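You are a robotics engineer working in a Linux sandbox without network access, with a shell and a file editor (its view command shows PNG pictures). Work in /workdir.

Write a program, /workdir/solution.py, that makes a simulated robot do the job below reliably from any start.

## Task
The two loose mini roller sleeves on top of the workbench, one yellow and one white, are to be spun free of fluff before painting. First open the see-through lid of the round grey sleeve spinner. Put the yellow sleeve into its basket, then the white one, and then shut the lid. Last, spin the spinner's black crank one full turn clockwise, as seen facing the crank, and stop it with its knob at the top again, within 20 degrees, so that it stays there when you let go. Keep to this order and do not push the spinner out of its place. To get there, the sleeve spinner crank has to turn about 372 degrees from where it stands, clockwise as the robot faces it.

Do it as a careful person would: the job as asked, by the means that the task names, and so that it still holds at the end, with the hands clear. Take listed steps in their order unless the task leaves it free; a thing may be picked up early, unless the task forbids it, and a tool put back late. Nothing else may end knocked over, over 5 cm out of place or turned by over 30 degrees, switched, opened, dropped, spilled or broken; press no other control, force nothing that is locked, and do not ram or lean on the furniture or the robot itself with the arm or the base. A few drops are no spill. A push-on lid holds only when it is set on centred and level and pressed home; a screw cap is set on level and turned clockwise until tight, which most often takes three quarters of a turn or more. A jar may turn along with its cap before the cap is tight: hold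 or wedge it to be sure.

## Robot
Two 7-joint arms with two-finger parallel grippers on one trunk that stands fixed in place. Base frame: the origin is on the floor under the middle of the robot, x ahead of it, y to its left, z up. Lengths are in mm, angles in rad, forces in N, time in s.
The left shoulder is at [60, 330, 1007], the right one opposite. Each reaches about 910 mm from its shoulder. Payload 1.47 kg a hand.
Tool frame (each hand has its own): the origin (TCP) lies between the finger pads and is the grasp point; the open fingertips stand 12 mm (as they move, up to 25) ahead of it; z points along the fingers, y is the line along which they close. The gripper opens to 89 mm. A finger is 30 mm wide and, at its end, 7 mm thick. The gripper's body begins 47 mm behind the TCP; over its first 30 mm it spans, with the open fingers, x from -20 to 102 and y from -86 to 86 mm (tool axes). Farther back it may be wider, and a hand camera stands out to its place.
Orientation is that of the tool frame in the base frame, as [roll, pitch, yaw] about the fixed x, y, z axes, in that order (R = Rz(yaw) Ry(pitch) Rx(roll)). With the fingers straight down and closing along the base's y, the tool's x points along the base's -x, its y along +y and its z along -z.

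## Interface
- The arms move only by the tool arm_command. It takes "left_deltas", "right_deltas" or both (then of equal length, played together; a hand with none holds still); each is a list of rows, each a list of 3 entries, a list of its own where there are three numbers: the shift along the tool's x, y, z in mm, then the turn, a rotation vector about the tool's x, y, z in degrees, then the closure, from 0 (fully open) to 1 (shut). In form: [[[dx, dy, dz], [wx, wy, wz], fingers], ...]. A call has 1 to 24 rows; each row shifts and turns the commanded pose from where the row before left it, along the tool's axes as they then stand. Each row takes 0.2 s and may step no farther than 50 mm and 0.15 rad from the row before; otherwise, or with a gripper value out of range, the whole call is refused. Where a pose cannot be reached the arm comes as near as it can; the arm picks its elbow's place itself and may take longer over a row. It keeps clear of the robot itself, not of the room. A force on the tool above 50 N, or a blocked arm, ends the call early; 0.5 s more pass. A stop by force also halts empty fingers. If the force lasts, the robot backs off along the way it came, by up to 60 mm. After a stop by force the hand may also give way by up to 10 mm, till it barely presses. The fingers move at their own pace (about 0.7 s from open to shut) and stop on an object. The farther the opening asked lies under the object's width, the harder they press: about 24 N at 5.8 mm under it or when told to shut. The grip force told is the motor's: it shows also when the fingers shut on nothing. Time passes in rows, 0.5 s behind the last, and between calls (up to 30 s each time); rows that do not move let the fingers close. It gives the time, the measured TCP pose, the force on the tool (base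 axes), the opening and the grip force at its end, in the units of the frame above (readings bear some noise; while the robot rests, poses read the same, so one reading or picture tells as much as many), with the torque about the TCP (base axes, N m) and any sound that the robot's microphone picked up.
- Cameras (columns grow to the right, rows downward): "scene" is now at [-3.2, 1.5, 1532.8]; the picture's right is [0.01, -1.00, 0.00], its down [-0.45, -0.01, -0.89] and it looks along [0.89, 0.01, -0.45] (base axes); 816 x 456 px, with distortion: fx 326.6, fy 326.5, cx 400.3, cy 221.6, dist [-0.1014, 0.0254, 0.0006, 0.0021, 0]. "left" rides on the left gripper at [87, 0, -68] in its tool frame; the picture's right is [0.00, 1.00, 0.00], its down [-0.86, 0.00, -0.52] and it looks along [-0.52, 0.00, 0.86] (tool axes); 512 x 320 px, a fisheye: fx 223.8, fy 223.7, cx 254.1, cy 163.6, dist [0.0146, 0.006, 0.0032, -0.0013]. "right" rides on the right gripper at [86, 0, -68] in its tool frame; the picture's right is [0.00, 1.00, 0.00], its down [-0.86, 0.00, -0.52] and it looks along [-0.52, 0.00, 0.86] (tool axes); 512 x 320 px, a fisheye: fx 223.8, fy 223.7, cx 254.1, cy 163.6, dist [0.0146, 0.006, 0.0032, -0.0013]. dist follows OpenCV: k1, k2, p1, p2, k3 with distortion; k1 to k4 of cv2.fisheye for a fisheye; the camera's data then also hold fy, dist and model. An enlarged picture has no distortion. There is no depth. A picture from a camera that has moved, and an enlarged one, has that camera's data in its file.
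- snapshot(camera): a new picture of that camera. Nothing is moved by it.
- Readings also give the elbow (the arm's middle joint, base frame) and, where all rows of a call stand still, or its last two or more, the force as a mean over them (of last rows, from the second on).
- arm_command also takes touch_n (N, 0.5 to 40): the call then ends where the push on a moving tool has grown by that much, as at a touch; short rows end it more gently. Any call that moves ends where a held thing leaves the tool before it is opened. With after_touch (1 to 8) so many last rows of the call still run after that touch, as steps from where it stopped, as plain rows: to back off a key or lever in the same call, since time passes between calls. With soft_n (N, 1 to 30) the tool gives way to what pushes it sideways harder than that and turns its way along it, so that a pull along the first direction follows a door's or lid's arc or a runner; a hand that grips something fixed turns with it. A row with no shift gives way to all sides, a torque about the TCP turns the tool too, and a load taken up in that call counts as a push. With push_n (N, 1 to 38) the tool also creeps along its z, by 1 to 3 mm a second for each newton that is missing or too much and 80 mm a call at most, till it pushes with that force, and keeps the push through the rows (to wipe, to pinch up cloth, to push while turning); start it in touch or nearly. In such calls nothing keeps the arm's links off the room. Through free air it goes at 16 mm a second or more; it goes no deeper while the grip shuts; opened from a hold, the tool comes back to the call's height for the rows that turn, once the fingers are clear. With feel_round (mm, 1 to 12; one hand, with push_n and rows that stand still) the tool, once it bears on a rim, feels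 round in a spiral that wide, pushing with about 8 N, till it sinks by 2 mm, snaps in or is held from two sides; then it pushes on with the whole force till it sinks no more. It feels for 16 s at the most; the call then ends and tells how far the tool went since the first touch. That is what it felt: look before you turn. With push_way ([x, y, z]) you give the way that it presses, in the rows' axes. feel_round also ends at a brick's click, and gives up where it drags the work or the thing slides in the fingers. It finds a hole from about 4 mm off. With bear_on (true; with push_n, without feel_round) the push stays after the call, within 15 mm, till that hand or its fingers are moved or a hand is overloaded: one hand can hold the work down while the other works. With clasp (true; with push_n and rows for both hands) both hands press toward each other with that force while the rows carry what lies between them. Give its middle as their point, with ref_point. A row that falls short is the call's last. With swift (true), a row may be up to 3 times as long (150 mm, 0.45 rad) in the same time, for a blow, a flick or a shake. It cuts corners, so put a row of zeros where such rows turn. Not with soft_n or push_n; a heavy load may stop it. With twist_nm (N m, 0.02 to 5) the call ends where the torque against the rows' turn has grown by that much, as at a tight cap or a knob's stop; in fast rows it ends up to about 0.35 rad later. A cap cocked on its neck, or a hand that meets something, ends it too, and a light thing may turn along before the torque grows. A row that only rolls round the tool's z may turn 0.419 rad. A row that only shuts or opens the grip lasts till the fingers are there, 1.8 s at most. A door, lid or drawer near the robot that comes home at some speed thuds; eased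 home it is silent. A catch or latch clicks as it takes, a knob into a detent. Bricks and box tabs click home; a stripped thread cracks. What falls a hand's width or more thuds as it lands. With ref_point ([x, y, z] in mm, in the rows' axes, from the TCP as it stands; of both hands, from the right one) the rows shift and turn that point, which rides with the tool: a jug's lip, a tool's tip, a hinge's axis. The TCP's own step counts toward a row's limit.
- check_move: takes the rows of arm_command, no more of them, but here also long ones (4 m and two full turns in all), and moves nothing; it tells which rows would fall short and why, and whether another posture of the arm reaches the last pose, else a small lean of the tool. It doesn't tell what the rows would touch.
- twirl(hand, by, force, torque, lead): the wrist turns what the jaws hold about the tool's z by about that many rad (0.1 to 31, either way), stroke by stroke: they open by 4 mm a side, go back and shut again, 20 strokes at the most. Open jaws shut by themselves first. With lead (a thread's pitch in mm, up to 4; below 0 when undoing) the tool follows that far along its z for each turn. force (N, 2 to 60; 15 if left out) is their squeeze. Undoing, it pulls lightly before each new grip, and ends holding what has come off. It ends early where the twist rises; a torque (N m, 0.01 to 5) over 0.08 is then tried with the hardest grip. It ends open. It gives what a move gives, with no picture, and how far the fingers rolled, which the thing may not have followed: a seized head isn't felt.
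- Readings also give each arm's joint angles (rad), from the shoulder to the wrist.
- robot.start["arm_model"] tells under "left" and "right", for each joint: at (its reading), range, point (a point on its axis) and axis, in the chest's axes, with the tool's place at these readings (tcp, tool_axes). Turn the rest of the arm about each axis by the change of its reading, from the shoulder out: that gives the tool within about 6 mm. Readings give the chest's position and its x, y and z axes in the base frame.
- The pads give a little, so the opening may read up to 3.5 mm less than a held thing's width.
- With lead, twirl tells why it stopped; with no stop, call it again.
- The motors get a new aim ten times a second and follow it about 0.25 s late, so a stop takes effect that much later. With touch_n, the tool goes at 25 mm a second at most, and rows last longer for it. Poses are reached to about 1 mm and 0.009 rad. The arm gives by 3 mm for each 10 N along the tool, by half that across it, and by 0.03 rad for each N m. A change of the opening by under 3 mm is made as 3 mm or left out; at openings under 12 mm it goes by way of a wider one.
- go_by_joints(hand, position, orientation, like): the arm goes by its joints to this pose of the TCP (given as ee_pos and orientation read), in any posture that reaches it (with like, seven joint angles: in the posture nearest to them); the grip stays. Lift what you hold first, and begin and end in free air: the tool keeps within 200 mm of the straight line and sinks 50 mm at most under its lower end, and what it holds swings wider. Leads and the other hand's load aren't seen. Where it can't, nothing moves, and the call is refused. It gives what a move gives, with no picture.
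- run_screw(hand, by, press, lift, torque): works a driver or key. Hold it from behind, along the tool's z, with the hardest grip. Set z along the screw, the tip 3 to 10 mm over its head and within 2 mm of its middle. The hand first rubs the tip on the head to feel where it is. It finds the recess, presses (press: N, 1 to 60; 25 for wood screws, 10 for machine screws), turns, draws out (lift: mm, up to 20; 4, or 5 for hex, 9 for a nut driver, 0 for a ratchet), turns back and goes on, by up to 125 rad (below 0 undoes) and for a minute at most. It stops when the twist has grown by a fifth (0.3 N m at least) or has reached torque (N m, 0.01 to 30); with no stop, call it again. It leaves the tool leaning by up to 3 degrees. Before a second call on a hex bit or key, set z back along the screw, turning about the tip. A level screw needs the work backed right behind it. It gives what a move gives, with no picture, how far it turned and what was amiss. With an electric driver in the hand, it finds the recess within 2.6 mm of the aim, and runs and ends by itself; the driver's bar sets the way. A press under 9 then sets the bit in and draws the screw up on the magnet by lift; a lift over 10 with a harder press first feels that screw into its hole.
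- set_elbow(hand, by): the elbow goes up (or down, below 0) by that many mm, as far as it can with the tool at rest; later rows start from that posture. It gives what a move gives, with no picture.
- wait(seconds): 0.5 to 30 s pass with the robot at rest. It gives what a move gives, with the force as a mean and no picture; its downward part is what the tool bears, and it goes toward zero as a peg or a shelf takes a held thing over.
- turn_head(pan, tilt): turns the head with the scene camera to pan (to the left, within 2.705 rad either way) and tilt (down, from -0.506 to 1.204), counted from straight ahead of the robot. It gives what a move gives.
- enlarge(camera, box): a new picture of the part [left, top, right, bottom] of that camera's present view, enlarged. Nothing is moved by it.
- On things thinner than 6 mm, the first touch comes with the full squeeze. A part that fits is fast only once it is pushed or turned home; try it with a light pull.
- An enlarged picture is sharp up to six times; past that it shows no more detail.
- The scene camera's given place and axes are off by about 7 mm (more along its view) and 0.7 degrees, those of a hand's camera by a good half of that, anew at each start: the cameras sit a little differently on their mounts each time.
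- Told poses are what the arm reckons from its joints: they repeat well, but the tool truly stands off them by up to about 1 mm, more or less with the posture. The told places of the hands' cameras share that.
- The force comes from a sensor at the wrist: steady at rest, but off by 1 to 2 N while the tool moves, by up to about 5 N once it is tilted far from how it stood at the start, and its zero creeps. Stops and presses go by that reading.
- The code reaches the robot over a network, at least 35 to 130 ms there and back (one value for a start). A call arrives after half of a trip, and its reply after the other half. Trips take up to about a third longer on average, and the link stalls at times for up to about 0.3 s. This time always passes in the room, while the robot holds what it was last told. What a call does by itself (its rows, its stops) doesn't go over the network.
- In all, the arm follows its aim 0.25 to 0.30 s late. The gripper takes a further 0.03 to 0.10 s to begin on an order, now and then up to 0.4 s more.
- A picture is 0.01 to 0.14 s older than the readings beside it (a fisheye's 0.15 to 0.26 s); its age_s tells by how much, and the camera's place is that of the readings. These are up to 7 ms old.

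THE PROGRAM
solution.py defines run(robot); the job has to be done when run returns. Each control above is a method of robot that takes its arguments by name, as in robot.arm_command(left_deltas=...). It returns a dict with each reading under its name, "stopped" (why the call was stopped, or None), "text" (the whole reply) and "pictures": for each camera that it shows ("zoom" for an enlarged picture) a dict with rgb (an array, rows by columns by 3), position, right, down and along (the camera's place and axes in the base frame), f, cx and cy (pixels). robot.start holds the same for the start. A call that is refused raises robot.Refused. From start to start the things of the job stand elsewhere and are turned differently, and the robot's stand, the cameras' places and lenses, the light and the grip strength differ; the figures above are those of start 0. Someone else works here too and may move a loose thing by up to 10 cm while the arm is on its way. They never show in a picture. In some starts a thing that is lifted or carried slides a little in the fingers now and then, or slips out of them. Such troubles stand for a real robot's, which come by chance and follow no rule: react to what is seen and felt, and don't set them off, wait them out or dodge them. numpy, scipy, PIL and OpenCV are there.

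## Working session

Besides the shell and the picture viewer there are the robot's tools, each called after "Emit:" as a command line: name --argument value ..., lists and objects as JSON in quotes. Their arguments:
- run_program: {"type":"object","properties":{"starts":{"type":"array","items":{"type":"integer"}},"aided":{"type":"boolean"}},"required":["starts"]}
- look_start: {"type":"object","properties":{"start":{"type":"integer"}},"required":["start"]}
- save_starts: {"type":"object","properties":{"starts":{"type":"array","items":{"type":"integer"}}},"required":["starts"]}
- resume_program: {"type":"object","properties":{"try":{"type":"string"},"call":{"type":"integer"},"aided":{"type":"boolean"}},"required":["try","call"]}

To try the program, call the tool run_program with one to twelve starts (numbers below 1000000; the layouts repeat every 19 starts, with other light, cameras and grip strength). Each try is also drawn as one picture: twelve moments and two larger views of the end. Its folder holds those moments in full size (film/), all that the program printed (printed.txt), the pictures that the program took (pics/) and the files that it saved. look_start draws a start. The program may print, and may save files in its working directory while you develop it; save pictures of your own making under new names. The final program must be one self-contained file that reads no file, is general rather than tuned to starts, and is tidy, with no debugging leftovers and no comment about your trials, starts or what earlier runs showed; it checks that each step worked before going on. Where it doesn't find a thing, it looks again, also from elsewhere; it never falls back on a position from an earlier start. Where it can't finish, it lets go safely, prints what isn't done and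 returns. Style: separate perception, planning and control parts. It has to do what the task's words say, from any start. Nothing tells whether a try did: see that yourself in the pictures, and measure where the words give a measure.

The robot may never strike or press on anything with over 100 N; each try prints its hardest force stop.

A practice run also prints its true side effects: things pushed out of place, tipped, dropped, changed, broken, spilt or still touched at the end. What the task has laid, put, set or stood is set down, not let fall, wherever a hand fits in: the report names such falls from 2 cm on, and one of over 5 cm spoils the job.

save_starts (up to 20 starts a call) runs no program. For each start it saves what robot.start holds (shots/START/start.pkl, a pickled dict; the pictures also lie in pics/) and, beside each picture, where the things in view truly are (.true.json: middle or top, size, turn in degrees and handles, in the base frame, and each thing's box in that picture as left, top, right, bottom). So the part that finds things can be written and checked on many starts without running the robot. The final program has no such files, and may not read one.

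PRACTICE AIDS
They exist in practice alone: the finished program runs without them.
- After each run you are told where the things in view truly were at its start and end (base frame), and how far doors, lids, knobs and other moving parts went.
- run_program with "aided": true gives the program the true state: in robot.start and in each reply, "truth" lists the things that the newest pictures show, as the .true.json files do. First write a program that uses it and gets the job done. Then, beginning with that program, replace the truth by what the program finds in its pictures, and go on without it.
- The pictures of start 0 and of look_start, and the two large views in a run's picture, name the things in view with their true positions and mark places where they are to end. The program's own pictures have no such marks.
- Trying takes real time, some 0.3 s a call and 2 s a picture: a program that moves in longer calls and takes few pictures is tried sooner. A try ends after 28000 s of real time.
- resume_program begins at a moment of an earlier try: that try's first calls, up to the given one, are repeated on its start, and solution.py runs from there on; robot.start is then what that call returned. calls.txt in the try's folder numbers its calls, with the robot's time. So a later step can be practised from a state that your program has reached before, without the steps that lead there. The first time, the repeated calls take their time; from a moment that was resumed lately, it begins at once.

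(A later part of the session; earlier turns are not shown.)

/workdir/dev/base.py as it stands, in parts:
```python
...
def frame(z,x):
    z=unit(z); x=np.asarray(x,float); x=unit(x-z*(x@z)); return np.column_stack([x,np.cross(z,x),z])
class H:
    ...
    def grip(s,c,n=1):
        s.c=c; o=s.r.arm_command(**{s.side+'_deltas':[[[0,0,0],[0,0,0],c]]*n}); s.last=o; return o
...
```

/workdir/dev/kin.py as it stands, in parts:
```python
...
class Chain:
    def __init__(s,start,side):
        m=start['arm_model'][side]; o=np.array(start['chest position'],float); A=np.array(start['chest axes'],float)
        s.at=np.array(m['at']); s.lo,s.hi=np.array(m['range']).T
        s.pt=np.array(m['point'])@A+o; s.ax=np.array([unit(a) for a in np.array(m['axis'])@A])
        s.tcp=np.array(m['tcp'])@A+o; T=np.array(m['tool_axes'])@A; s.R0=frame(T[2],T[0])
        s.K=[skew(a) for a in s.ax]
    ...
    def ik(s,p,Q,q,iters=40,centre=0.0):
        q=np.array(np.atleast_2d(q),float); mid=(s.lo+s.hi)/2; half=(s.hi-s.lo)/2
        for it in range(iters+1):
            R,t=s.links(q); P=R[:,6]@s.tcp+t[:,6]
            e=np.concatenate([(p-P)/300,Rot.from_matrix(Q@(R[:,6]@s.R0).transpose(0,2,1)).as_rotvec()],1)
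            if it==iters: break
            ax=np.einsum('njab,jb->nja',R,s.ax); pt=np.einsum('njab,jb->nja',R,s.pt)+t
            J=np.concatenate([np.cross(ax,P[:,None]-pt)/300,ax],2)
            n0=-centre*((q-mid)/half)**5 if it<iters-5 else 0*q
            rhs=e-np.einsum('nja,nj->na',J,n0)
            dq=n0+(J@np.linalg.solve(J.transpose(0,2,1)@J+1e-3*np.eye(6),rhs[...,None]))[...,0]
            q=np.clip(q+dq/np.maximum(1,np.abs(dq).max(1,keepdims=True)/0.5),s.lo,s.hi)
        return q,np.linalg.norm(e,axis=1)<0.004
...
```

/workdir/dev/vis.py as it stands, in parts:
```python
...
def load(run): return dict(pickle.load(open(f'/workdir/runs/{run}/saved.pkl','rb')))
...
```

View /tmp/a.png

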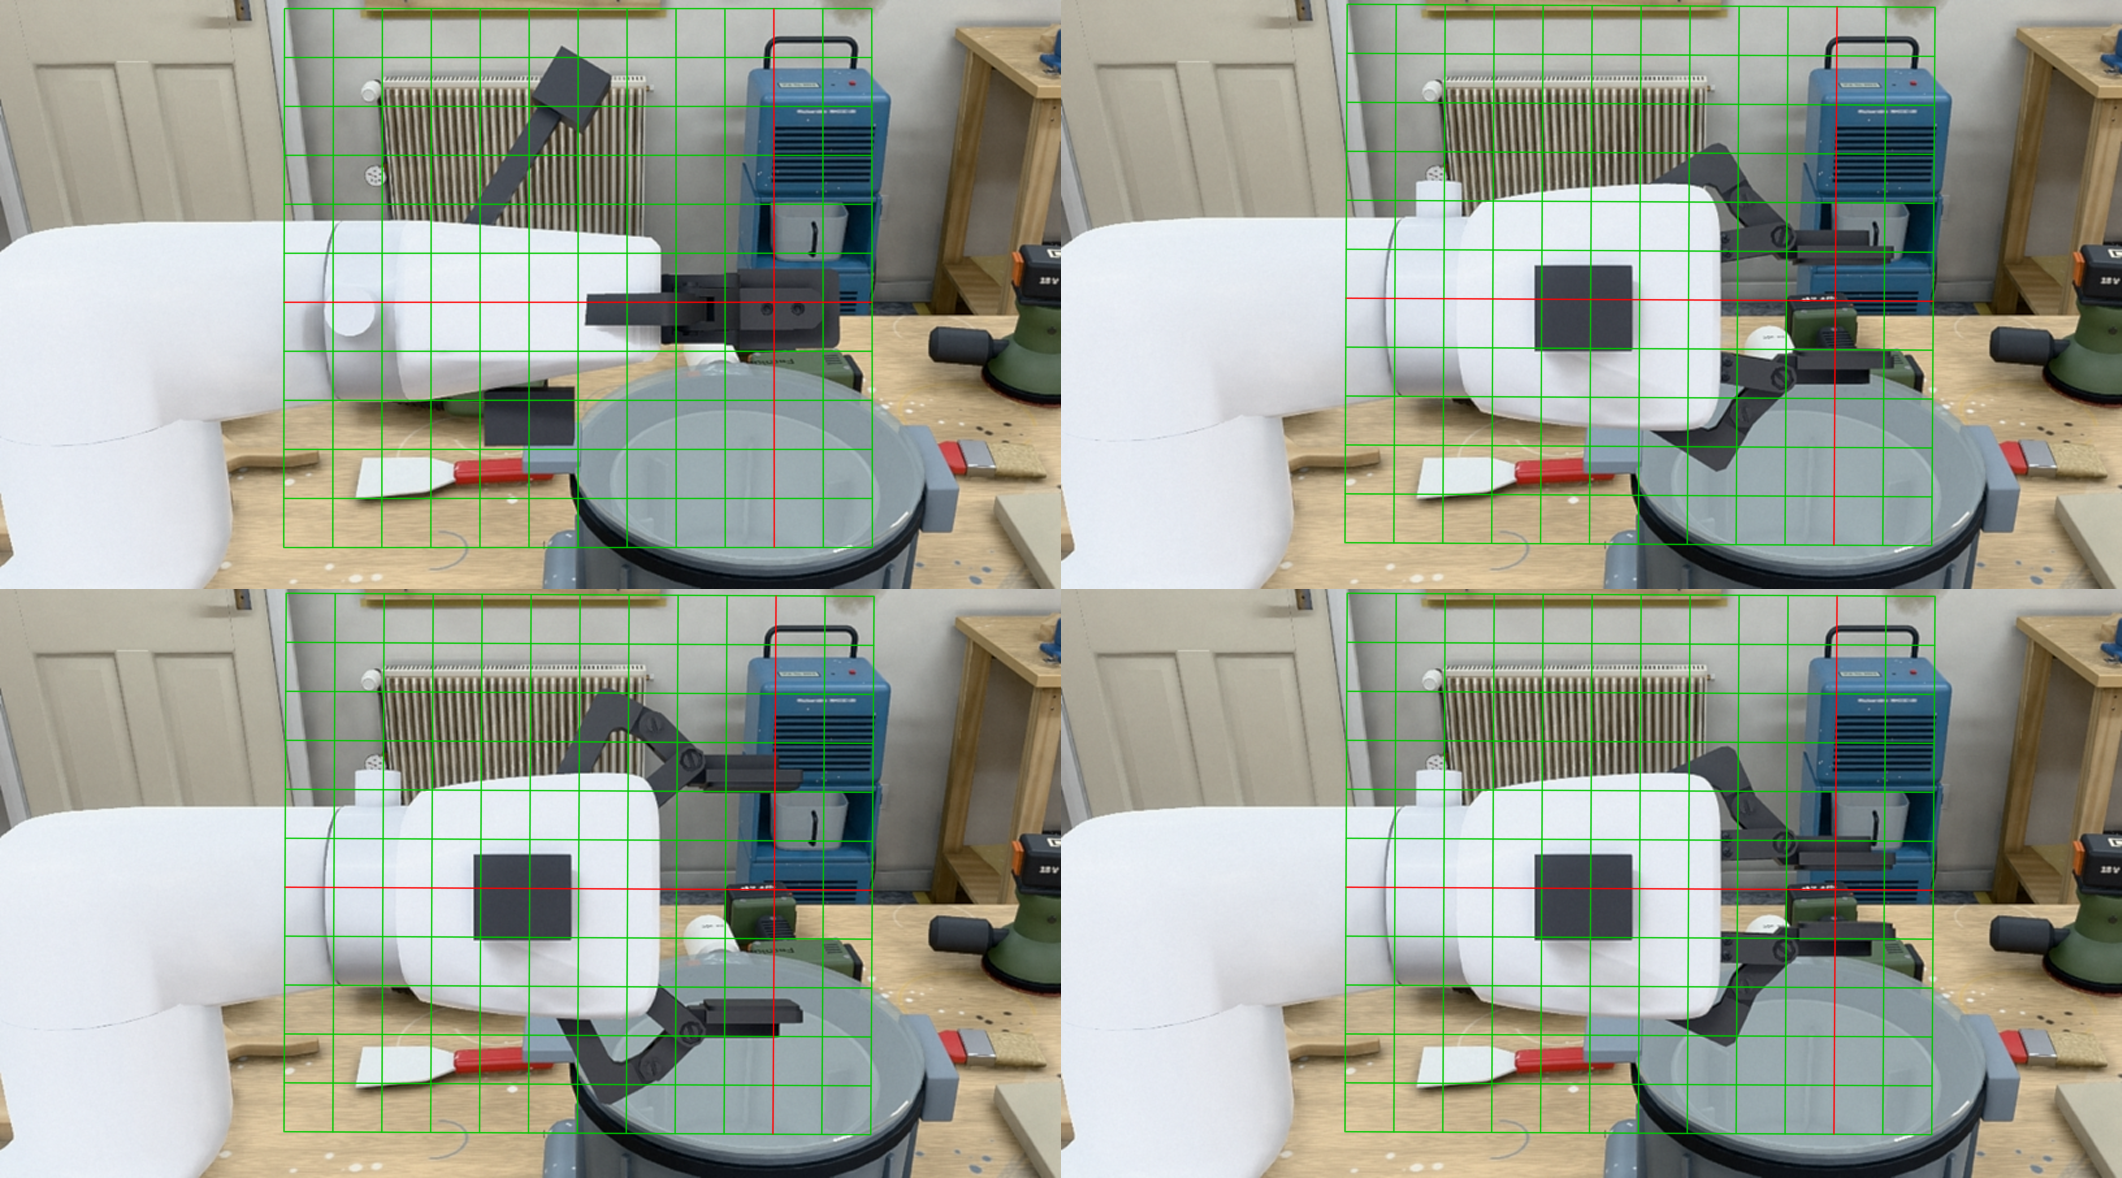

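View /tmp/b.png

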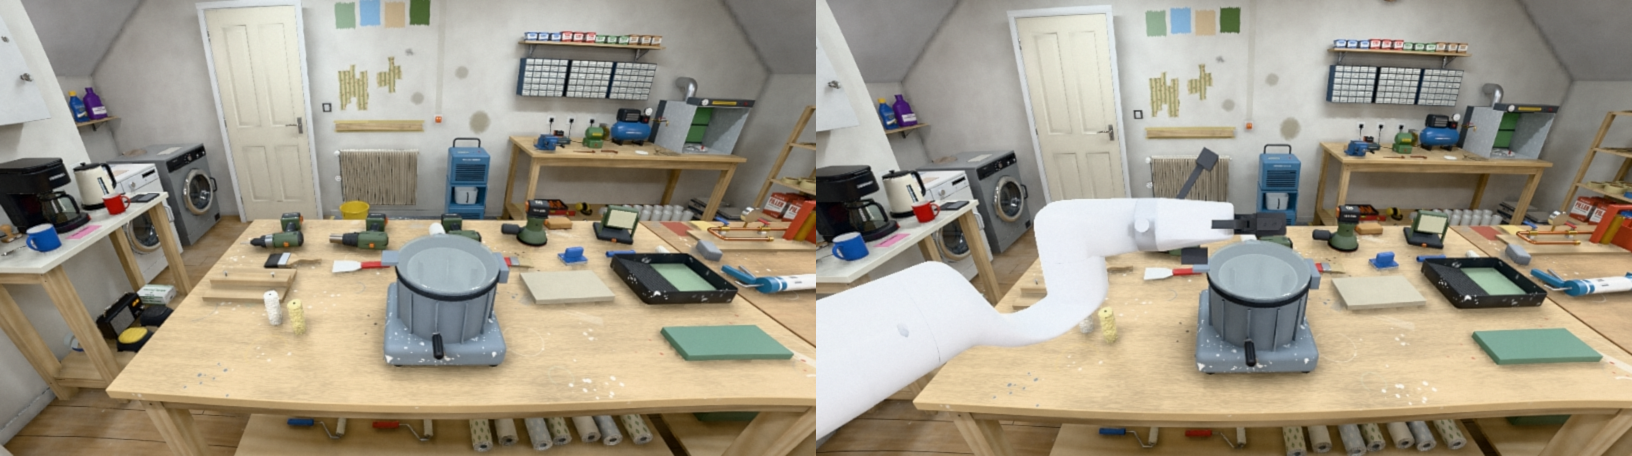

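```bash
mkdir -p /workdir/src && cd /workdir/src && cat > 00_common.py <<'EOF'
"""Loads two roller sleeves into a hand-cranked spinner, shuts it and turns its crank once.

Parts: shapes of the things, perception, planning, control, and the job that ties them together.
Lengths are in mm and angles in rad; places are in the robot's base frame unless said otherwise.
"""
from collections import namedtuple
from dataclasses import dataclass, replace
from itertools import product
from math import ceil, cos, pi, radians, sin

import cv2
import numpy as np
from scipy.optimize import least_squares
from scipy.spatial.transform import Rotation

SIDES = ("left", "right")
COLOURS = ("yellow", "white")
X, Y, Z = np.eye(3)


class Trouble(Exception):
    """A step did not work."""


def unit(v):
    v = np.asarray(v, float)
    return v / np.maximum(np.linalg.norm(v, axis=-1, keepdims=True), 1e-9)


def turn(axis, angle):
    return Rotation.from_rotvec(np.asarray(axis, float) * angle).as_matrix()


def turn_between(a, b):
    """The rotation vector, in the axes a, that takes them to the axes b."""
    return Rotation.from_matrix(a.T @ b).as_rotvec()


def axes_from(z, x):
    """Axes with the given z and with their x as near to the given one as can be."""
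    z = unit(z)
    x = unit(x - z * (z @ x))
    return np.column_stack([x, np.cross(z, x), z])


def level(heading):
    """Horizontal unit vectors of the given headings."""
    heading = np.asarray(heading, float)
    return np.stack([np.cos(heading), np.sin(heading), 0 * heading], -1)


def heading_of(v):
    return float(np.arctan2(v[1], v[0]))


def wrap(angle):
    return (angle + pi) % (2 * pi) - pi


# ======================================================================================================
# Shapes of the things
# ======================================================================================================
# The spinner's own frame lies on the bench under the basket's axis. Seen facing the crank, its x points
# away and its y to the left. The crank's angle counts clockwise from the top.

USUAL_BENCH_HEIGHT = 880.0
BASE_LOW, BASE_HIGH = np.array([-130.0, -130.0, 8.0]), np.array([130.0, 140.0, 70.0])
DRUM_RADIUS, DRUM_INSIDE, DRUM_TOP = 117.0, 112.0, 228.0
BAND_RADIUS, BAND_LOW, BAND_HIGH = 122.0, 210.0, 224.0
BASKET_INSIDE, BASKET_TOP, BASKET_FLOOR = 89.0, 210.0, 97.0
RIB_INSIDE, RIB_TOP = 68.0, 190.0
HINGE = np.array([0.0, -130.0, 235.0])
HINGE_LOW, HINGE_HIGH = np.array([-40.0, -140.0, 190.0]), np.array([40.0, -120.0, 230.0])
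LID_RADIUS, LID_TOP, LID_OPEN = 121.0, 236.0, radians(97)
TAB_LOW, TAB_HIGH = np.array([-25.0, 110.0, 229.0]), np.array([25.0, 150.0, 241.0])
CRANK_AXIS, CRANK_RADIUS = np.array([0.0, 20.0, 75.0]), 55.0
KNOB_ROOT, KNOB_END, KNOB_RADIUS = -150.0, -201.0, 11.0
SLEEVE_RADIUS, SLEEVE_HALF = 18.0, 50.0

FULL_OPENING = 88.8
FINGER_HALF_WIDTH = 15.0
CAMERA_PLACE, CAMERA_PITCH = np.array([87.0, 0.0, -68.0]), radians(31.2)


def fingertip_reach(opening):
    """How far the fingertips stand ahead of the TCP at an opening."""
    return np.interp(opening, [20, 36, 50, 60, 70, 80, 89], [24.5, 24.0, 22.5, 20.5, 18.2, 15.2, 12.0])


def knob_place(crank, x):
    """The point of the knob's axis at the given x, in the spinner's frame."""
    return CRANK_AXIS + np.array([x, -CRANK_RADIUS * sin(crank), CRANK_RADIUS * cos(crank)])


def swing_with_lid(points, lid):
    """Points of the shut lid, in the spinner's frame, once it has opened by an angle."""
    return (points - HINGE) @ turn(X, lid).T + HINGE


@dataclass(frozen=True)
class Spinner:
    origin: np.ndarray
    yaw: float
    crank: float = 0.0
    lid: float = 0.0

    @property
    def axes(self):
        return turn(Z, self.yaw)

    @property
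    def bench(self):
        return self.origin[2]

    def to_base(self, points):
        return np.asarray(points, float) @ self.axes.T + self.origin

    def to_own(self, points):
        return (points - self.origin) @ self.axes


@dataclass(frozen=True)
class Sleeve:
    centre: np.ndarray
    axis: np.ndarray

    @property
    def upright(self):
        return abs(self.axis[2]) > 0.9


Waypoint = namedtuple("Waypoint", "place axes opening")


EOF
cat > 30_plan.py <<'EOF'
# ======================================================================================================
# Planning: room to move in
# ======================================================================================================

def build_hand_balls():
    """Balls that cover a hand: x, y, z, radius, and the share by which each follows its finger."""
    balls = []
    for side in (-1, 1):
        finger = [(x, 3.5, -3.5, 3.5) for x in (-11.5, 0, 11.5)]
        finger += [(x, 5.5, z, 5.5) for x in (-10, 0, 10) for z in (-15, -26, -37)]
        finger += [(x, y, z, 9) for x in (-5, 5) for y, z in ((12, -47), (24, -58))]
        balls += [(x, side * y, z, r, side, 1) for x, y, z, r in finger]
        balls += [(0, side * 43, -72, 9, side * 0.75, 1), (0, side * 52, -72, 9, side * 0.2, 0)]
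    body = [(x, y, -55, 8) for x in (-14, 14) for y in (-38, -19, 0, 19, 38)]
    body += [(x, y, -70, 14) for x in (-10, 10) for y in (-34, -11, 11, 34)]
    body += [(0, y, -95, 28) for y in (-20, 0, 20)] + [(0, y, -125, 34) for y in (-10, 10)]
    body += [(0, 0, z, 40) for z in (-160, -200, -240, -280)] + [(0, 42, -162, 10)]
    body += [(-50, y, z, 8) for y in (-10, 10) for z in (-87, -100, -113)]
    body += [(89, 0, -82, 21), (65, 0, -102, 9), (45, 0, -116, 9)]
    return np.array(balls + [(*ball, 0, 0) for ball in body], float)


HAND_BALLS = build_hand_balls()


def hand_balls(opening):
    """Centres, in the tool frame, of the hand's balls at one opening or at several."""
    opening = np.asarray(opening, float)[..., None]
    x, y, z, _, sideways, forward = HAND_BALLS.T
    return np.stack([x + 0 * opening, y + sideways * opening / 2, z + forward * fingertip_reach(opening)], -1)


def sleeve_balls(sleeve):
    """Centres and radii of balls that cover a sleeve."""
    across = axes_from(sleeve.axis, X if abs(sleeve.axis[0]) < 0.9 else Y)
    rim = level(np.arange(8) * pi / 4) @ across.T * (SLEEVE_RADIUS - 3)
    rims = np.concatenate([rim + sleeve.axis * end * (SLEEVE_HALF - 3) for end in (-1, 1)])
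    core = np.linspace(-32, 32, 6)[:, None] * sleeve.axis
    return sleeve.centre + np.concatenate([rims, core]), np.r_[[3.5] * len(rims), [SLEEVE_RADIUS] * len(core)]


def slab_distance(*excesses):
    """Distance to a body, from how far a point lies beyond each of its pairs of faces."""
    return np.sqrt(sum(np.maximum(e, 0) ** 2 for e in excesses)) + np.minimum(np.maximum.reduce(excesses), 0)


def box_distance(points, low, high):
    return slab_distance(*np.moveaxis(np.maximum(low - points, points - high), -1, 0))


def rod_distance(points, centre, axis, radius, half):
    offset = points - centre
    along = offset @ axis
    across = np.sqrt(np.maximum(np.einsum("...k,...k", offset, offset) - along ** 2, 0))
    return slab_distance(across - radius, np.abs(along) - half)


@dataclass(frozen=True)
class Room:
    """What a hand has to keep clear of. The part that it works on is left out."""
    spinner: Spinner
    sleeves: tuple = ()
    with_lid: bool = True
    with_knob: bool = True
    headroom: float = 0.0

    def distance(self, points):
        own = self.spinner.to_own(points)
        radius, height = np.hypot(own[..., 0], own[..., 1]), own[..., 2]
        outside = radius - BAND_RADIUS - 1
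        gaps = [height - self.headroom, box_distance(own, BASE_LOW, BASE_HIGH),
                box_distance(own, HINGE_LOW, HINGE_HIGH), slab_distance(outside, height - BASKET_FLOOR),
                rod_distance(own, CRANK_AXIS + X * (KNOB_ROOT + 10), X, CRANK_RADIUS + 10, 10)]
        for inside, top in ((DRUM_INSIDE, DRUM_TOP), (BASKET_INSIDE, BASKET_TOP), (RIB_INSIDE, RIB_TOP)):
            gaps.append(slab_distance(np.maximum(inside - radius, outside), height - top))
        if self.with_lid:
            shut = swing_with_lid(own, -self.spinner.lid)
            gaps += [rod_distance(shut, Z * (LID_TOP - 4), Z, LID_RADIUS, 4), box_distance(shut, TAB_LOW, TAB_HIGH)]
        if self.with_knob:
            middle = knob_place(self.spinner.crank, (KNOB_ROOT + KNOB_END) / 2)
            gaps.append(rod_distance(own, middle, X, KNOB_RADIUS, (KNOB_ROOT - KNOB_END) / 2))
        gaps += [rod_distance(points, s.centre, s.axis, SLEEVE_RADIUS, SLEEVE_HALF) for s in self.sleeves]
        return np.minimum.reduce(gaps)

    def gap(self, places, axes, centres, radii):
        """Least distance of balls that ride on the tool, for each pose of the tool."""
        points = places[..., None, :] + centres @ np.swapaxes(axes, -1, -2)
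        return (self.distance(points) - radii).min(-1)

    def hand_gap(self, path):
        places, axes, openings = (np.array(part) for part in zip(*path))
        return self.gap(places, axes, hand_balls(openings), HAND_BALLS[:, 3]).min()

    def load_gap(self, path, load):
        """Least distance of a held sleeve, which is given in the tool frame."""
        places, axes, _ = (np.array(part) for part in zip(*path))
        return self.gap(places, axes, *sleeve_balls(load)).min()


# ======================================================================================================
# Planning: postures of an arm
# ======================================================================================================

LONGEST_STRETCH = 641.0
WRIST_BEHIND_TCP, WRIST_OFFSET = 247.0, 76.0
SHOULDER_COLUMN_RADIUS, NECK_RADIUS, NECK_TOP = 70.0, 70.0, 1620.0


class Chain:
    """An arm's kinematics, for many sets of joint angles at once."""

    def __init__(self, start, side):
        model = start["arm_model"][side]
        self.chest, chest_axes = np.array(start["chest position"], float), np.array(start["chest axes"], float)
        self.home = np.array(model["at"], float)
        self.low, self.high = np.array(model["range"], float).T
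        self.points = np.array(model["point"]) @ chest_axes + self.chest
        self.pivots = unit(np.array(model["axis"]) @ chest_axes)
        self.tcp = np.array(model["tcp"]) @ chest_axes + self.chest
        tool = np.array(model["tool_axes"]) @ chest_axes
        self.tool = axes_from(tool[2], tool[0])
        self.crosses = np.cross(np.eye(3), self.pivots[:, None])
        self.shoulder = self.points[1]
        self.ball_links, self.ball_points, self.ball_radii = self.build_balls()

    def build_balls(self):
        """Balls that cover the links; the elbow's comes first and the wrist's second."""
        shoulder, upper, elbow, wrist = self.points[1:5]
        forearm = self.pivots[4] * (self.pivots[4] @ (elbow - wrist))
        balls = [(2, elbow, 95), (4, wrist, 55), (2, (shoulder + upper) / 2, 75), (2, upper, 75)]
        balls += [(3, wrist + share * forearm, 62) for share in (0.4, 0.6, 0.8, 1.0)]
        balls += [(4, wrist + share * forearm + side * self.pivots[5], 48)
                  for share in (0, 0.2) for side in (-45, 45)]
        return (np.array(part) for part in zip(*balls))

    def links(self, joints):
        """Rotation and shift of each link from where it lies at the home posture."""
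        angles = np.reshape(joints, (-1, 7)) - self.home
        rotation, shift, rotations, shifts = np.eye(3), 0.0, [], []
        for angle, cross, point in zip(angles.T[..., None, None], self.crosses, self.points):
            turned = rotation @ (np.eye(3) + np.sin(angle) * cross + (1 - np.cos(angle)) * (cross @ cross))
            shift, rotation = shift + (rotation - turned) @ point, turned
            rotations.append(rotation)
            shifts.append(shift)
        return np.stack(rotations, 1), np.stack(shifts, 1)

    def pose(self, joints):
        rotations, shifts = self.links(joints)
        return rotations[:, 6] @ self.tcp + shifts[:, 6], rotations[:, 6] @ self.tool

    def balls(self, joints):
        rotations, shifts = self.links(joints)
        return np.einsum("nkab,kb->nka", rotations[:, self.ball_links], self.ball_points) + shifts[:, self.ball_links]

    def pose_and_jacobian(self, joints):
        """The Jacobian comes transposed, with shifts in units of 300 mm."""
        rotations, shifts = self.links(joints)
        place = rotations[:, 6] @ self.tcp + shifts[:, 6]
        pivots = np.einsum("njab,jb->nja", rotations, self.pivots)
        points = np.einsum("njab,jb->nja", rotations, self.points) + shifts
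        jacobian = np.concatenate([np.cross(pivots, place[:, None] - points) / 300, pivots], 2)
        return place, rotations[:, 6] @ self.tool, jacobian

    def solve(self, places, axes, joints, steps, shy=0.0):
        """Joint angles near the given ones that reach the poses, and which do. Shy ones leave their limits."""
        middle, half = (self.low + self.high) / 2, (self.high - self.low) / 2
        for step in range(steps + 1):
            place, tool, jacobian = self.pose_and_jacobian(joints)
            error = np.concatenate([(places - place) / 300,
                                    Rotation.from_matrix(axes @ np.swapaxes(tool, 1, 2)).as_rotvec()], 1)
            if step == steps:
                return joints, np.linalg.norm(error, axis=1) < 0.004
            drift = -shy * (step < steps - 5) * ((joints - middle) / half) ** 5
            wanted = error - np.einsum("nja,nj->na", jacobian, drift)
            damped = np.swapaxes(jacobian, 1, 2) @ jacobian + 5e-4 * np.eye(6)
            change = drift + (jacobian @ np.linalg.solve(damped, wanted[..., None]))[..., 0]
            change /= np.maximum(1, np.abs(change).max(1, keepdims=True) / 0.5)
            joints = np.clip(joints + change, self.low, self.high)

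    def stretch(self, path):
        """The least length from shoulder to wrist that the farthest waypoint calls for."""
        places, axes, _ = (np.array(part) for part in zip(*path))
        offset = places - WRIST_BEHIND_TCP * axes[:, :, 2] - self.shoulder
        along = np.einsum("nk,nk->n", offset, axes[:, :, 2])
        across = np.sqrt(np.maximum((offset ** 2).sum(1) - along ** 2, 0))
        return np.hypot(along, across - WRIST_OFFSET).max()

    def parked(self):
        """The home posture, swung out to the arm's own side, where it is out of the scene camera's view."""
        outward = np.sign(self.shoulder[1] - self.chest[1]) * np.sign(self.pivots[0, 2])
        return self.home + np.eye(7)[0] * outward * pi / 2


Plan = namedtuple("Plan", "cost side path joints detail")
Option = namedtuple("Option", "cost path detail", defaults=(None,))


class Planner:
    """Chooses an arm and a posture for a path of the tool, and finds a way there. The other arm is parked."""

    def __init__(self, start):
        self.chains = {side: Chain(start, side) for side in SIDES}
        self.random = np.random.default_rng(0)

    def body_gap(self, side, joints):
        """Least distance of an arm's forearm and hand from the rest of the robot."""
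        chain, other = self.chains[side], self.chains[SIDES[1 - SIDES.index(side)]]
        place, axes = chain.pose(joints)
        coarse_hand = np.array([[0, 0, -20], [0, 0, -90], [0, 0, -170], [0, 0, -260], [89, 0, -82]])
        outer = chain.ball_links >= 3
        hand = place[:, None] + coarse_hand @ np.swapaxes(axes, 1, 2)
        points = np.concatenate([chain.balls(joints)[:, outer], hand], 1)
        radii = np.r_[chain.ball_radii[outer], 55, 55, 45, 45, 25]
        gaps = [rod_distance(points, c.shoulder * [1, 1, 0], Z, SHOULDER_COLUMN_RADIUS, c.shoulder[2] + 70)
                for c in (chain, other)]
        gaps.append(rod_distance(points, chain.chest * [1, 1, 0], Z, NECK_RADIUS, NECK_TOP))
        gaps += [np.linalg.norm(points - centre, axis=-1) - radius
                 for centre, radius in zip(other.balls(other.parked())[0], other.ball_radii)]
        return (np.minimum.reduce(gaps) - radii).min(1)

    def posture_cost(self, side, joints, room):
        """Grows near joint limits, obstacles and singular postures and with a low elbow; infinite where unfit."""
        chain = self.chains[side]
        balls = chain.balls(joints)
        margin = np.minimum(joints - chain.low, chain.high - joints).min(1)
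        gap = np.minimum((room.distance(balls) - chain.ball_radii).min(1), self.body_gap(side, joints))
        stretch = np.linalg.norm(balls[:, 1] - chain.shoulder, axis=1)
        elbow = balls[:, 0, 2] - chain.shoulder[2]
        agility = np.linalg.svd(chain.pose_and_jacobian(joints)[2], compute_uv=False)[:, -1]
        cost = (3 * np.maximum(0.45 - margin, 0) + np.maximum(50 - gap, 0) / 50 + np.maximum(130 - elbow, 0) / 150
                + np.maximum(stretch - 615, 0) / 40 + 4 * np.maximum(0.2 - agility, 0))
        return np.where((margin > 0.1) & (gap > 5) & (stretch < LONGEST_STRETCH + 2), cost, np.inf)

    def choose(self, side, options, room, now, keep_posture=False, batch=16, batches=4):
        """The cheapest plan among options with paths of equal length, or None."""
        chain = self.chains[side]
        options = sorted((o for o in options if chain.stretch(o.path) < LONGEST_STRETCH), key=lambda o: o.cost)
        best = None
        for first in range(0, min(len(options), batch * batches), batch):
            if best and best.cost < options[first].cost + 0.6:
                break
            plan = self.choose_among(side, options[first:first + batch], room, now, keep_posture)
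            if plan and (best is None or plan.cost < best.cost):
                best = plan
        return best

    def choose_among(self, side, options, room, now, keep_posture):
        chain = self.chains[side]
        seeds = 1 if keep_posture else 40
        owner = np.repeat(np.arange(len(options)), seeds)
        places = np.array([[w.place for w in o.path] for o in options])
        axes = np.array([[w.axes for w in o.path] for o in options])
        joints = self.random.uniform([0, -1.2, -1.2, 0.8, -2.6, -1.2, -2.8], [0, 0.8, 1.2, 2.4, 2.6, 2.2, 2.8],
                                     (len(owner), 7))
        bearing = np.array([heading_of(p - chain.shoulder) for p in places[:, 0]])
        joints[:, 0] = bearing[owner] * chain.pivots[0, 2] + self.random.normal(0, 0.7, len(owner))
        joints[::seeds] = now
        joints, reached = chain.solve(places[owner, 0], axes[owner, 0], joints, 45, 0 if keep_posture else 0.2)
        tracks, worst = joints[:, None], np.zeros(len(owner))
        for index in range(places.shape[1]):
            if index:
                joints, reached = chain.solve(places[owner, index], axes[owner, index], tracks[:, -1], 8)
                reached &= np.abs(joints - tracks[:, -1]).max(1) < 1.0
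                tracks = np.concatenate([tracks, joints[:, None]], 1)
            worst = np.maximum(worst, self.posture_cost(side, joints, room))
            fit = reached & np.isfinite(worst)
            if not fit.any():
                return None
            owner, tracks, worst = owner[fit], tracks[fit], worst[fit]
        cost = (np.array([o.cost for o in options])[owner] + worst + 0.04 * np.abs(tracks[:, 0] - now).sum(1)
                + 0.03 * np.abs(np.diff(tracks[..., :6], axis=1)).sum((1, 2)))
        best = int(np.argmin(cost))
        option = options[owner[best]]
        return Plan(cost[best], side, option.path, tracks[best], option.detail)

    def free_gap(self, side, joints, room, opening, load):
        """Least distance of arm, hand and load from the room and the robot, for each posture."""
        chain = self.chains[side]
        place, axes = chain.pose(joints)
        gaps = [(room.distance(chain.balls(joints)) - chain.ball_radii).min(1), self.body_gap(side, joints) + 15,
                room.gap(place, axes, hand_balls(opening), HAND_BALLS[:, 3])]
        if load is not None:
            gaps.append(room.gap(place, axes, *sleeve_balls(load)))
        return np.minimum.reduce(gaps)

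    def route(self, side, now, goal, room, opening, load=None):
        """Postures to pass on straight lines in joint space, high over the bench, ending with the goal."""
        chain = self.chains[side]
        high_room = replace(room, headroom=130.0)
        ends = np.array([now, goal])
        needs = [np.minimum(self.free_gap(side, ends, r, opening, load) - 6, 35) for r in (room, high_room)]

        def is_free(a, b, leaving, arriving):
            shares = np.linspace(0, 1, int(np.abs(b - a).max() / 0.05) + 3)
            joints = a + shares[:, None] * (b - a)
            for r, (need_now, need_goal) in zip((room, high_room), needs):
                need = np.minimum(need_now + 45 * np.abs(joints - now).max(1) if leaving else 35,
                                  need_goal + 45 * np.abs(joints - goal).max(1) if arriving else 35)
                if (self.free_gap(side, joints, r, opening, load) < np.minimum(need, 35)).any():
                    return False
            return True

        if is_free(now, goal, True, True):
            return [goal]
        spread = self.random.uniform(0.1, 0.7, (600, 1)) * self.random.normal(0, 1, (600, 7))
        vias = np.clip(now + self.random.uniform(0, 1, (600, 1)) * (goal - now) + spread,
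                       chain.low + 0.2, chain.high - 0.2)
        vias = vias[self.free_gap(side, vias, high_room, opening, load) > 45]
        vias = vias[np.argsort(np.linalg.norm(vias - now, axis=1) + np.linalg.norm(vias - goal, axis=1))][:150]
        exits, entries = [], []
        for via in vias:
            leaves, arrives = is_free(now, via, True, False), is_free(via, goal, False, True)
            if leaves and arrives:
                return [via, goal]
            exits += [via] * leaves
            entries += [via] * arrives
        for first, second in product(exits[:12], entries[:12]):
            if is_free(first, second, False, False):
                return [first, second, goal]
        raise Trouble(f"no free way was found for the {side} arm")


# ======================================================================================================
# Planning: paths of the tool
# ======================================================================================================

def at_fingertips(tips, axes, opening):
    """The waypoint that puts the middle between the fingertips at a point."""
    return Waypoint(tips - axes[:, 2] * fingertip_reach(opening), axes, opening)


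def backed_off(waypoint, distance, opening=None):
    return Waypoint(waypoint.place - waypoint.axes[:, 2] * distance, waypoint.axes, opening or waypoint.opening)


def between(a, b, share):
    return Waypoint(a.place + share * (b.place - a.place), a.axes @ turn(turn_between(a.axes, b.axes), share),
                    a.opening + share * (b.opening - a.opening))


def look_options(room, target, distance, headings, elevations):
    """Poses from which a hand camera sees a target above its fingers. Earlier angles are preferred."""
    options = []
    for (i, heading), (j, elevation), roll in product(enumerate(headings), enumerate(elevations), (0, -0.5, 0.5)):
        along = level(heading) * cos(elevation) - Z * sin(elevation)
        camera = axes_from(along, level(heading) + Z) @ turn(Z, roll)
        axes = camera @ turn(Y, CAMERA_PITCH)
        path = [Waypoint(target - along * distance - axes @ CAMERA_PLACE, axes, FULL_OPENING)]
        if room.hand_gap(path) > 45:
            options.append(Option(0.12 * i + 0.15 * j + 0.3 * abs(roll), path))
    return options


TAB_FORK, TAB_CLEAR = 20.0, 46.0


def lid_waypoint(spinner, slant, lid, opening=TAB_FORK):
    """The tab lies loosely between the pads; the fingers point along the hinge, slanted toward the drum."""
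    axes = axes_from([cos(slant), -sin(slant), 0], Y + X * sin(slant))
    tips = np.array([6 * cos(slant), BAND_RADIUS + 6 + FINGER_HALF_WIDTH * cos(slant), HINGE[2]])
    return at_fingertips(spinner.to_base(swing_with_lid(tips, lid)), spinner.axes @ turn(X, lid) @ axes, opening)


def lid_path(spinner, slant, goal, count=11):
    """Stand-off, the arc from the lid's angle to the goal, and a stand-off again."""
    arc = [lid_waypoint(spinner, slant, lid) for lid in np.linspace(spinner.lid, goal, count)]
    return [backed_off(arc[0], 90, TAB_CLEAR), *arc, backed_off(arc[-1], 90, TAB_CLEAR)]


def lid_options(room, goal):
    options = []
    for slant in np.radians([8, 0, 16, 25, 35, 45, 60, 75]):
        path = lid_path(room.spinner, slant, goal)
        if replace(room, with_lid=False).hand_gap(path) > 2:
            options.append(Option(abs(slant - radians(8)), path, slant))
    return options


KNOB_PLAY, KNOB_CLEAR, KNOB_INSERTION = 3.0, 22.0, 32.0
KNOB_SKIN = np.array([[x, KNOB_RADIUS * cos(a), KNOB_RADIUS * sin(a)]
                      for x in np.arange(KNOB_END, KNOB_ROOT, 1.5) for a in np.arange(24) * pi / 12])
Fork = namedtuple("Fork", "dip swerve lag")


def crank_waypoint(spinner, fork, crank, play=KNOB_PLAY):
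    """The knob lies loosely between the pads.

    The knob is fixed to the crank, so it would roll out of a firm grip. The hand rolls along with the crank
    instead, within the fork's lag, so that a pad always faces the knob's way; near the bench it stays level.
    """
    from_bottom = crank - pi
    roll = from_bottom - fork.lag * np.tanh(from_bottom / fork.lag)
    axes = axes_from(level(fork.swerve) * cos(fork.dip) - Z * sin(fork.dip), Z) @ turn(Z, roll)
    tips = knob_place(crank, KNOB_END + KNOB_INSERTION)
    skin = (KNOB_SKIN + knob_place(crank, 0) - tips) @ axes
    held = skin[skin[:, 2] < 0, :2]
    low, high = held.min(0), held.max(0)
    tips = tips + axes[:, :2] @ (low + high) / 2
    opening = high[1] - low[1] + 2 * play
    lowest = tips[2] - FINGER_HALF_WIDTH * abs(axes[2, 0]) - (opening / 2 + 7) * abs(axes[2, 1])
    if lowest < 6:
        tips = tips + axes[:, 0] * (6 - lowest) / axes[2, 0]
    return at_fingertips(spinner.to_base(tips), spinner.axes @ axes, opening)


def crank_path(spinner, fork, begin, end):
    """Stand-off, a stroke of the crank, and a stand-off again."""
    count = ceil(abs(end - begin) / radians(19)) + 1
    arc = [crank_waypoint(spinner, fork, crank) for crank in np.linspace(begin, end, max(count, 2))]
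    first, last = (backed_off(w, 85, w.opening + KNOB_CLEAR) for w in (arc[0], arc[-1]))
    return [first, *arc, last]


def crank_options(room, begin, end):
    options = []
    for dip, swerve, lag in product((26, 31, 36), (0, -10, 10, -20, 20, -28, 28), (30, 42)):
        fork = Fork(*np.radians([dip, swerve, lag]))
        slant = np.arccos(cos(fork.dip) * cos(fork.swerve))
        if slant < radians(41):
            path = crank_path(room.spinner, fork, begin, end)
            if replace(room, with_knob=False).hand_gap(path) > 3:
                options.append(Option(3 * (slant - radians(26)) + fork.lag - radians(30), path, fork))
    return options


SLEEVE_WIDTH, SLEEVE_CLEAR, SLEEVE_RELEASE = 2 * SLEEVE_RADIUS, 70.0, 47.0
GRIP_DEPTH, GRIP_PAST_AXIS = 30.0, 6.0
GRIP_TILTS = np.radians([10, 20, 25, 30, 35, 40, 45, 50])


def held_sleeve(tilt):
    """A sleeve in the tool frame, held at one end and at an angle to the fingers; its axis points to that end."""
    axis, ahead = X * sin(tilt) - Z * cos(tilt), X * cos(tilt) + Z * sin(tilt)
    tips = Z * fingertip_reach(SLEEVE_WIDTH)
    return Sleeve(tips - ahead * GRIP_PAST_AXIS - axis * (SLEEVE_HALF - GRIP_DEPTH), axis)


def holding(load, centre, axis, ahead, opening=SLEEVE_WIDTH):
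    """The waypoint that gives a held sleeve a centre and an axis, with the hand's camera to the side ahead."""
    axes = axes_from(axis, ahead) @ axes_from(load.axis, X + Z * 0.5).T
    return Waypoint(centre - axes @ load.centre, axes, opening)


def pick_path(sleeve, tilt, ahead, opening):
    """Stand-off, the grasp, and the lift."""
    grasp = holding(held_sleeve(tilt), sleeve.centre, sleeve.axis, ahead, opening)
    lifted = Waypoint(grasp.place + Z * 60 - unit(grasp.axes[:, 2] * [1, 1, 0]) * 25, grasp.axes, SLEEVE_WIDTH)
    return [backed_off(grasp, 95), backed_off(grasp, 45), grasp, lifted]


def pick_options(room, sleeve, shoulder, tilts):
    """Ways to take a sleeve that is not among the room's; tilts maps each angle of grip to its cost."""
    bearing = heading_of(sleeve.centre - shoulder)
    if sleeve.upright:
        stances = [(sleeve, level(bearing + s), 0.5 * abs(s)) for s in np.radians(np.arange(-90, 91, 15))]
    else:
        stances = [(replace(sleeve, axis=end * sleeve.axis), Z, 0.0) for end in (-1, 1)]
    options = []
    for (stance, ahead, cost), (tilt, tilt_cost), opening in product(stances, tilts.items(), (SLEEVE_CLEAR, 54.0)):
        path = pick_path(stance, tilt, ahead, opening)
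        gap = min(room.hand_gap(path), room.load_gap(path[-1:], held_sleeve(tilt)))
        if gap > 3:
            cost_of_gap = max(25 - gap, 0) / 20 + (SLEEVE_CLEAR - opening) / 50
            options.append(Option(cost + tilt_cost + cost_of_gap, path, (tilt, ahead, opening)))
    return options


Drop = namedtuple("Drop", "spot heading lean swing short")
HOVER = 28.0


def place_path(spinner, load, drop):
    """Over the rim, down to a hover, on the basket's floor, and away with open fingers.

    The sleeve enters swung foot first and short of its spot where the arm would not reach otherwise.
    """
    ahead = level(drop.heading)

    def standing(foot, lean, opening=SLEEVE_WIDTH):
        axis = Z * cos(lean) - ahead * sin(lean)
        centre = foot + axis * SLEEVE_HALF + Z * SLEEVE_RADIUS * abs(sin(lean))
        return holding(load, centre, axis, ahead, opening)

    foot = spinner.origin + drop.spot + Z * BASKET_FLOOR
    over = standing(foot + Z * (DRUM_TOP - BASKET_FLOOR + 35) - ahead * drop.short, drop.lean + drop.swing)
    hover, down = standing(foot + Z * HOVER, drop.lean), standing(foot, drop.lean, SLEEVE_RELEASE)
    return [over, *(between(over, hover, share) for share in (0.25, 0.5, 0.75)), hover, down,
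            backed_off(down, 40), backed_off(down, 120)]


def place_options(room, load, chain, leave_room, random, count=500):
    """Ways to stand a held sleeve in the basket; the first one goes to the far side to leave room."""
    bearing = heading_of(room.spinner.origin - chain.shoulder)
    options = []
    for _ in range(count):
        forward = random.uniform(20, 36) if leave_room else random.uniform(-36, 36)
        sideways = random.normal(0, 5 if leave_room else 12)
        spot = level(bearing) * forward + level(bearing + pi / 2) * sideways
        swerve = random.normal(0, 0.2)
        lean = random.choice([0, 0, radians(random.uniform(-9, 9))])
        drop = Drop(spot, bearing + swerve, lean, radians(random.choice([0, 0, 10, 20, 30])), random.uniform(0, 45))
        if any(np.linalg.norm((s.centre - room.spinner.origin - spot)[:2]) < SLEEVE_WIDTH + 5 and s.upright
               for s in room.sleeves):
            continue
        path = place_path(room.spinner, load, drop)
        stretch = chain.stretch(path)
        if stretch > LONGEST_STRETCH:
            continue
        gap = min(room.hand_gap(path), room.load_gap(path[:5], load))
        if gap > 4:
            cost = (max(16 - gap, 0) / 6 + 4 * abs(lean) + 0.4 * drop.swing + 0.3 * abs(swerve)
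                    + max(stretch - 615, 0) / 80 + leave_room * max(30 - forward, 0) / 15)
            options.append(Option(cost, path, drop))
    return options


EOF
cat > /tmp/t.py <<'EOF'
import sys,time,json,pickle
exec(open('/workdir/src/00_common.py').read()); exec(open('/workdir/src/30_plan.py').read())
np.set_printoptions(precision=2,suppress=True,linewidth=170)
def truth(s):
    T=json.load(open(f'/workdir/shots/{s}/pics/000_scene.true.json'))['things']
    c=[t for t in T if t['name'].endswith('crank')][0]; yaw=heading_of(c['axis'])
    o=np.array(c['pivot'])-turn(Z,yaw)@[-130,20,75]
    return Spinner(o,yaw,radians(-12)),[Sleeve(np.array(t['centre']),Z) for t in T if t['name'].endswith('sleeve')]
if __name__=='__main__':
  for s in map(int,sys.argv[1:]):
    st=pickle.load(open(f'/workdir/shots/{s}/start.pkl','rb')); P=Planner(st); sp,sl=truth(s); room=Room(sp,tuple(sl)); print('==',s,sp.origin)
    for side in SIDES:
        ch=P.chains[side]; now=ch.parked()
        t=time.time(); p=P.choose(side,lid_options(room,LID_OPEN),replace(room,with_lid=False),now)
        print(side,'lid',p and (round(p.cost,2),np.degrees(p.detail).round(),p.joints[0],p.joints[-1]),round(time.time()-t,1))
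        if p: t=time.time(); print('   route',len(P.route(side,now,p.joints[0],room,89)),round(time.time()-t,1))
        for b,e in ((-12,360),(-12,180),(180,360)):
            t=time.time(); p=P.choose(side,crank_options(Room(sp),radians(b),radians(e)),Room(sp),now)
            print(side,'crank',b,e,p and (round(p.cost,2),np.degrees(p.detail).round(),p.joints[0],p.joints[-1]),round(time.time()-t,1))
EOF
cp /tmp/t.py /workdir/dev/offline.py; python3 /tmp/t.py 0 2 9 13 18
```

```text
== 0 [ 640. -100.  880.]
left lid None 0.0
left crank -12 360 None 0.8
left crank -12 180 (np.float64(1.82), array([36.,  0., 30.]), array([ 0.92,  0.35,  0.53,  1.7 ,  1.94, -1.27,  1.58]), array([ 0.86,  0.54,  0.63,  1.86,  1.73, -1.26, -0.93])) 0.6
left crank 180 360 (np.float64(0.98), array([ 31., -10.,  30.]), array([ 1.08, -0.06,  0.05,  2.41, -1.54,  0.77,  2.16]), array([ 1.09, -0.25,  0.06,  2.34, -1.27,  0.82, -0.82])) 0.3
right lid (np.float64(0.51), np.float64(8.0), array([-0.17,  0.57,  1.43,  2.05, -2.15,  1.69,  0.48]), array([-1.29,  1.17,  2.57,  2.03, -1.89,  1.36,  1.09])) 0.1
   route 2 0.6
right crank -12 360 (np.float64(1.94), array([31., 10., 30.]), array([ 0.1 , -1.01,  0.77,  2.86,  0.15,  0.22, -2.24]), array([-0.81,  0.58,  2.26,  2.55,  1.57, -1.36,  1.54])) 1.1
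right crank -12 180 (np.float64(0.87), array([ 31., -10.,  30.]), array([ 1.21, -0.44, -0.05,  2.49, -1.17,  1.16, -0.93]), array([ 1.17, -0.3 , -0.07,  2.63, -1.35,  1.02,  2.19])) 0.4
right crank 180 360 (np.float64(1.38), array([36., 10., 30.]), array([ 1.01, -0.15,  0.23,  2.7 ,  1.59, -0.75, -0.76]), array([ 0.94, -0.33,  0.23,  2.39,  2.07, -0.8 ,  1.16])) 0.5
== 2 [ 690. -150.  880.]
left lid None 0.0
left crank -12 360 None 0.8
left crank -12 180 (np.float64(1.2), array([ 31., -10.,  30.]), array([ 0.98,  0.37,  0.38,  1.73,  1.79, -1.05,  1.56]), array([ 0.98,  0.54,  0.39,  1.87,  1.56, -1.05, -0.92])) 0.5
left crank 180 360 (np.float64(0.48), array([26.,  0., 30.]), array([ 0.72,  0.3 ,  0.52,  2.06, -1.56,  1.12,  2.22]), array([ 0.7 ,  0.12,  0.53,  2.  , -1.37,  1.1 , -0.66])) 0.3
right lid (np.float64(0.56), np.float64(8.0), array([ 1.61,  0.17, -0.8 ,  2.04, -1.85,  1.01,  0.71]), array([ 0.99, -0.62, -0.69,  1.93, -1.26,  0.43,  1.  ])) 0.1
   route 2 0.4
right crank -12 360 (np.float64(1.58), array([31., 10., 30.]), array([ 0.07, -0.84,  0.5 ,  2.89, -0.2 ,  0.04, -2.2 ]), array([ 0.57, -0.45,  0.38,  2.57,  1.89, -0.54,  1.26])) 1.1
right crank -12 180 (np.float64(0.48), array([ 26., -10.,  30.]), array([ 0.52, -0.54,  0.34,  2.62, -1.23,  0.78, -0.96]), array([ 0.55, -0.32,  0.31,  2.71, -1.57,  0.81,  2.3 ])) 0.4
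right crank 180 360 (np.float64(1.04), array([31.,  0., 30.]), array([ 1.2 , -0.01, -0.1 ,  2.71,  1.41, -0.89, -0.52]), array([ 1.15, -0.24, -0.04,  2.46,  1.79, -0.91,  1.49])) 0.3
== 9 [690. -50. 880.]
left lid None 0.0
left crank -12 360 (np.float64(2.86), array([ 31., -20.,  30.]), array([ 1.62, -0.14, -0.43,  2.34,  1.63, -0.73,  1.64]), array([ 2.91,  0.69, -2.03,  2.59,  0.69,  0.01, -2.59])) 0.9
left crank -12 180 (np.float64(1.12), array([36.,  0., 30.]), array([ 0.92,  0.21,  0.34,  1.84,  1.99, -1.08,  1.5 ]), array([ 0.83,  0.39,  0.46,  2.02,  1.73, -1.06, -0.94])) 0.3
left crank 180 360 (np.float64(0.5), array([26.,  0., 30.]), array([ 1.08,  0.01, -0.  ,  2.39, -1.59,  0.91,  2.29]), array([ 1.09, -0.19, -0.  ,  2.33, -1.39,  0.94, -0.65])) 0.3
right lid (np.float64(0.54), np.float64(8.0), array([ 0.15,  0.63,  1.1 ,  1.76, -2.18,  1.58,  0.43]), array([-1.5 ,  0.77,  2.38,  1.87, -1.7 ,  0.95,  1.24])) 0.1
   route 2 0.9
right crank -12 360 (np.float64(1.57), array([26., 20., 30.]), array([-0.12, -0.7 ,  0.78,  2.81, -0.25, -0.23, -2.09]), array([-1.63,  0.29,  2.78,  2.62,  1.34, -0.8 ,  1.69])) 1.0
right crank -12 180 (np.float64(0.38), array([26.,  0., 30.]), array([ 0.68, -0.36,  0.29,  2.47, -1.35,  0.78, -0.9 ]), array([ 0.7 , -0.16,  0.27,  2.56, -1.66,  0.81,  2.31])) 0.4
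right crank 180 360 (np.float64(1.03), array([36.,  0., 30.]), array([ 0.99,  0.2 ,  0.21,  2.26,  1.73, -0.91, -0.87]), array([ 1.05,  0.06,  0.13,  2.02,  2.02, -0.98,  1.28])) 0.3
== 13 [ 346.78 -559.07  880.  ]
left lid None 0.0
left crank -12 360 None 0.4
left crank -12 180 None 0.4
left crank 180 360 None 0.4
right lid (np.float64(0.66), np.float64(16.0), array([-0.02, -0.69,  0.63,  2.72, -1.25,  1.36,  0.52]), array([-0.04, -1.33, -0.3 ,  2.08, -0.78,  1.09,  0.39])) 0.1
   route 2 0.1
right crank -12 360 None 0.4
right crank -12 180 None 0.4
right crank 180 360 None 0.4
== 18 [594.07 381.78 880.  ]
left lid None 0.1
left crank -12 360 None 0.9
left crank -12 180 (np.float64(1.22), array([ 36., -10.,  30.]), array([ 0.53, -0.18,  0.45,  2.31,  2.2 , -1.22,  1.71]), array([ 0.51,  0.06,  0.54,  2.49,  2.  , -1.13, -0.67])) 0.6
left crank 180 360 (np.float64(0.54), array([26., 10., 30.]), array([ 0.86, -0.06,  0.09,  2.45, -1.02,  1.45,  2.43]), array([ 0.98, -0.24,  0.01,  2.33, -0.99,  1.64, -0.42])) 0.3
right lid None 0.0
right crank -12 360 (np.float64(1.36), array([26., 10., 30.]), array([ 2.02,  0.24, -1.15,  2.26, -0.44, -0.39, -2.25]), array([ 0.03,  0.34,  1.27,  2.16,  0.94, -0.53,  1.58])) 0.8
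right crank -12 180 (np.float64(0.49), array([ 26., -10.,  30.]), array([ 1.07,  0.1 ,  0.06,  2.01, -1.65,  0.46, -0.93]), array([ 0.78,  0.28,  0.37,  2.06, -2.04,  0.58,  2.26])) 0.4
right crank 180 360 (np.float64(0.93), array([31., 10., 30.]), array([ 0.2 ,  0.6 ,  1.12,  2.17,  0.82, -0.69, -1.05]), array([ 0.07,  1.09,  1.79,  1.86,  1.15, -1.15,  0.7 ])) 0.3
```

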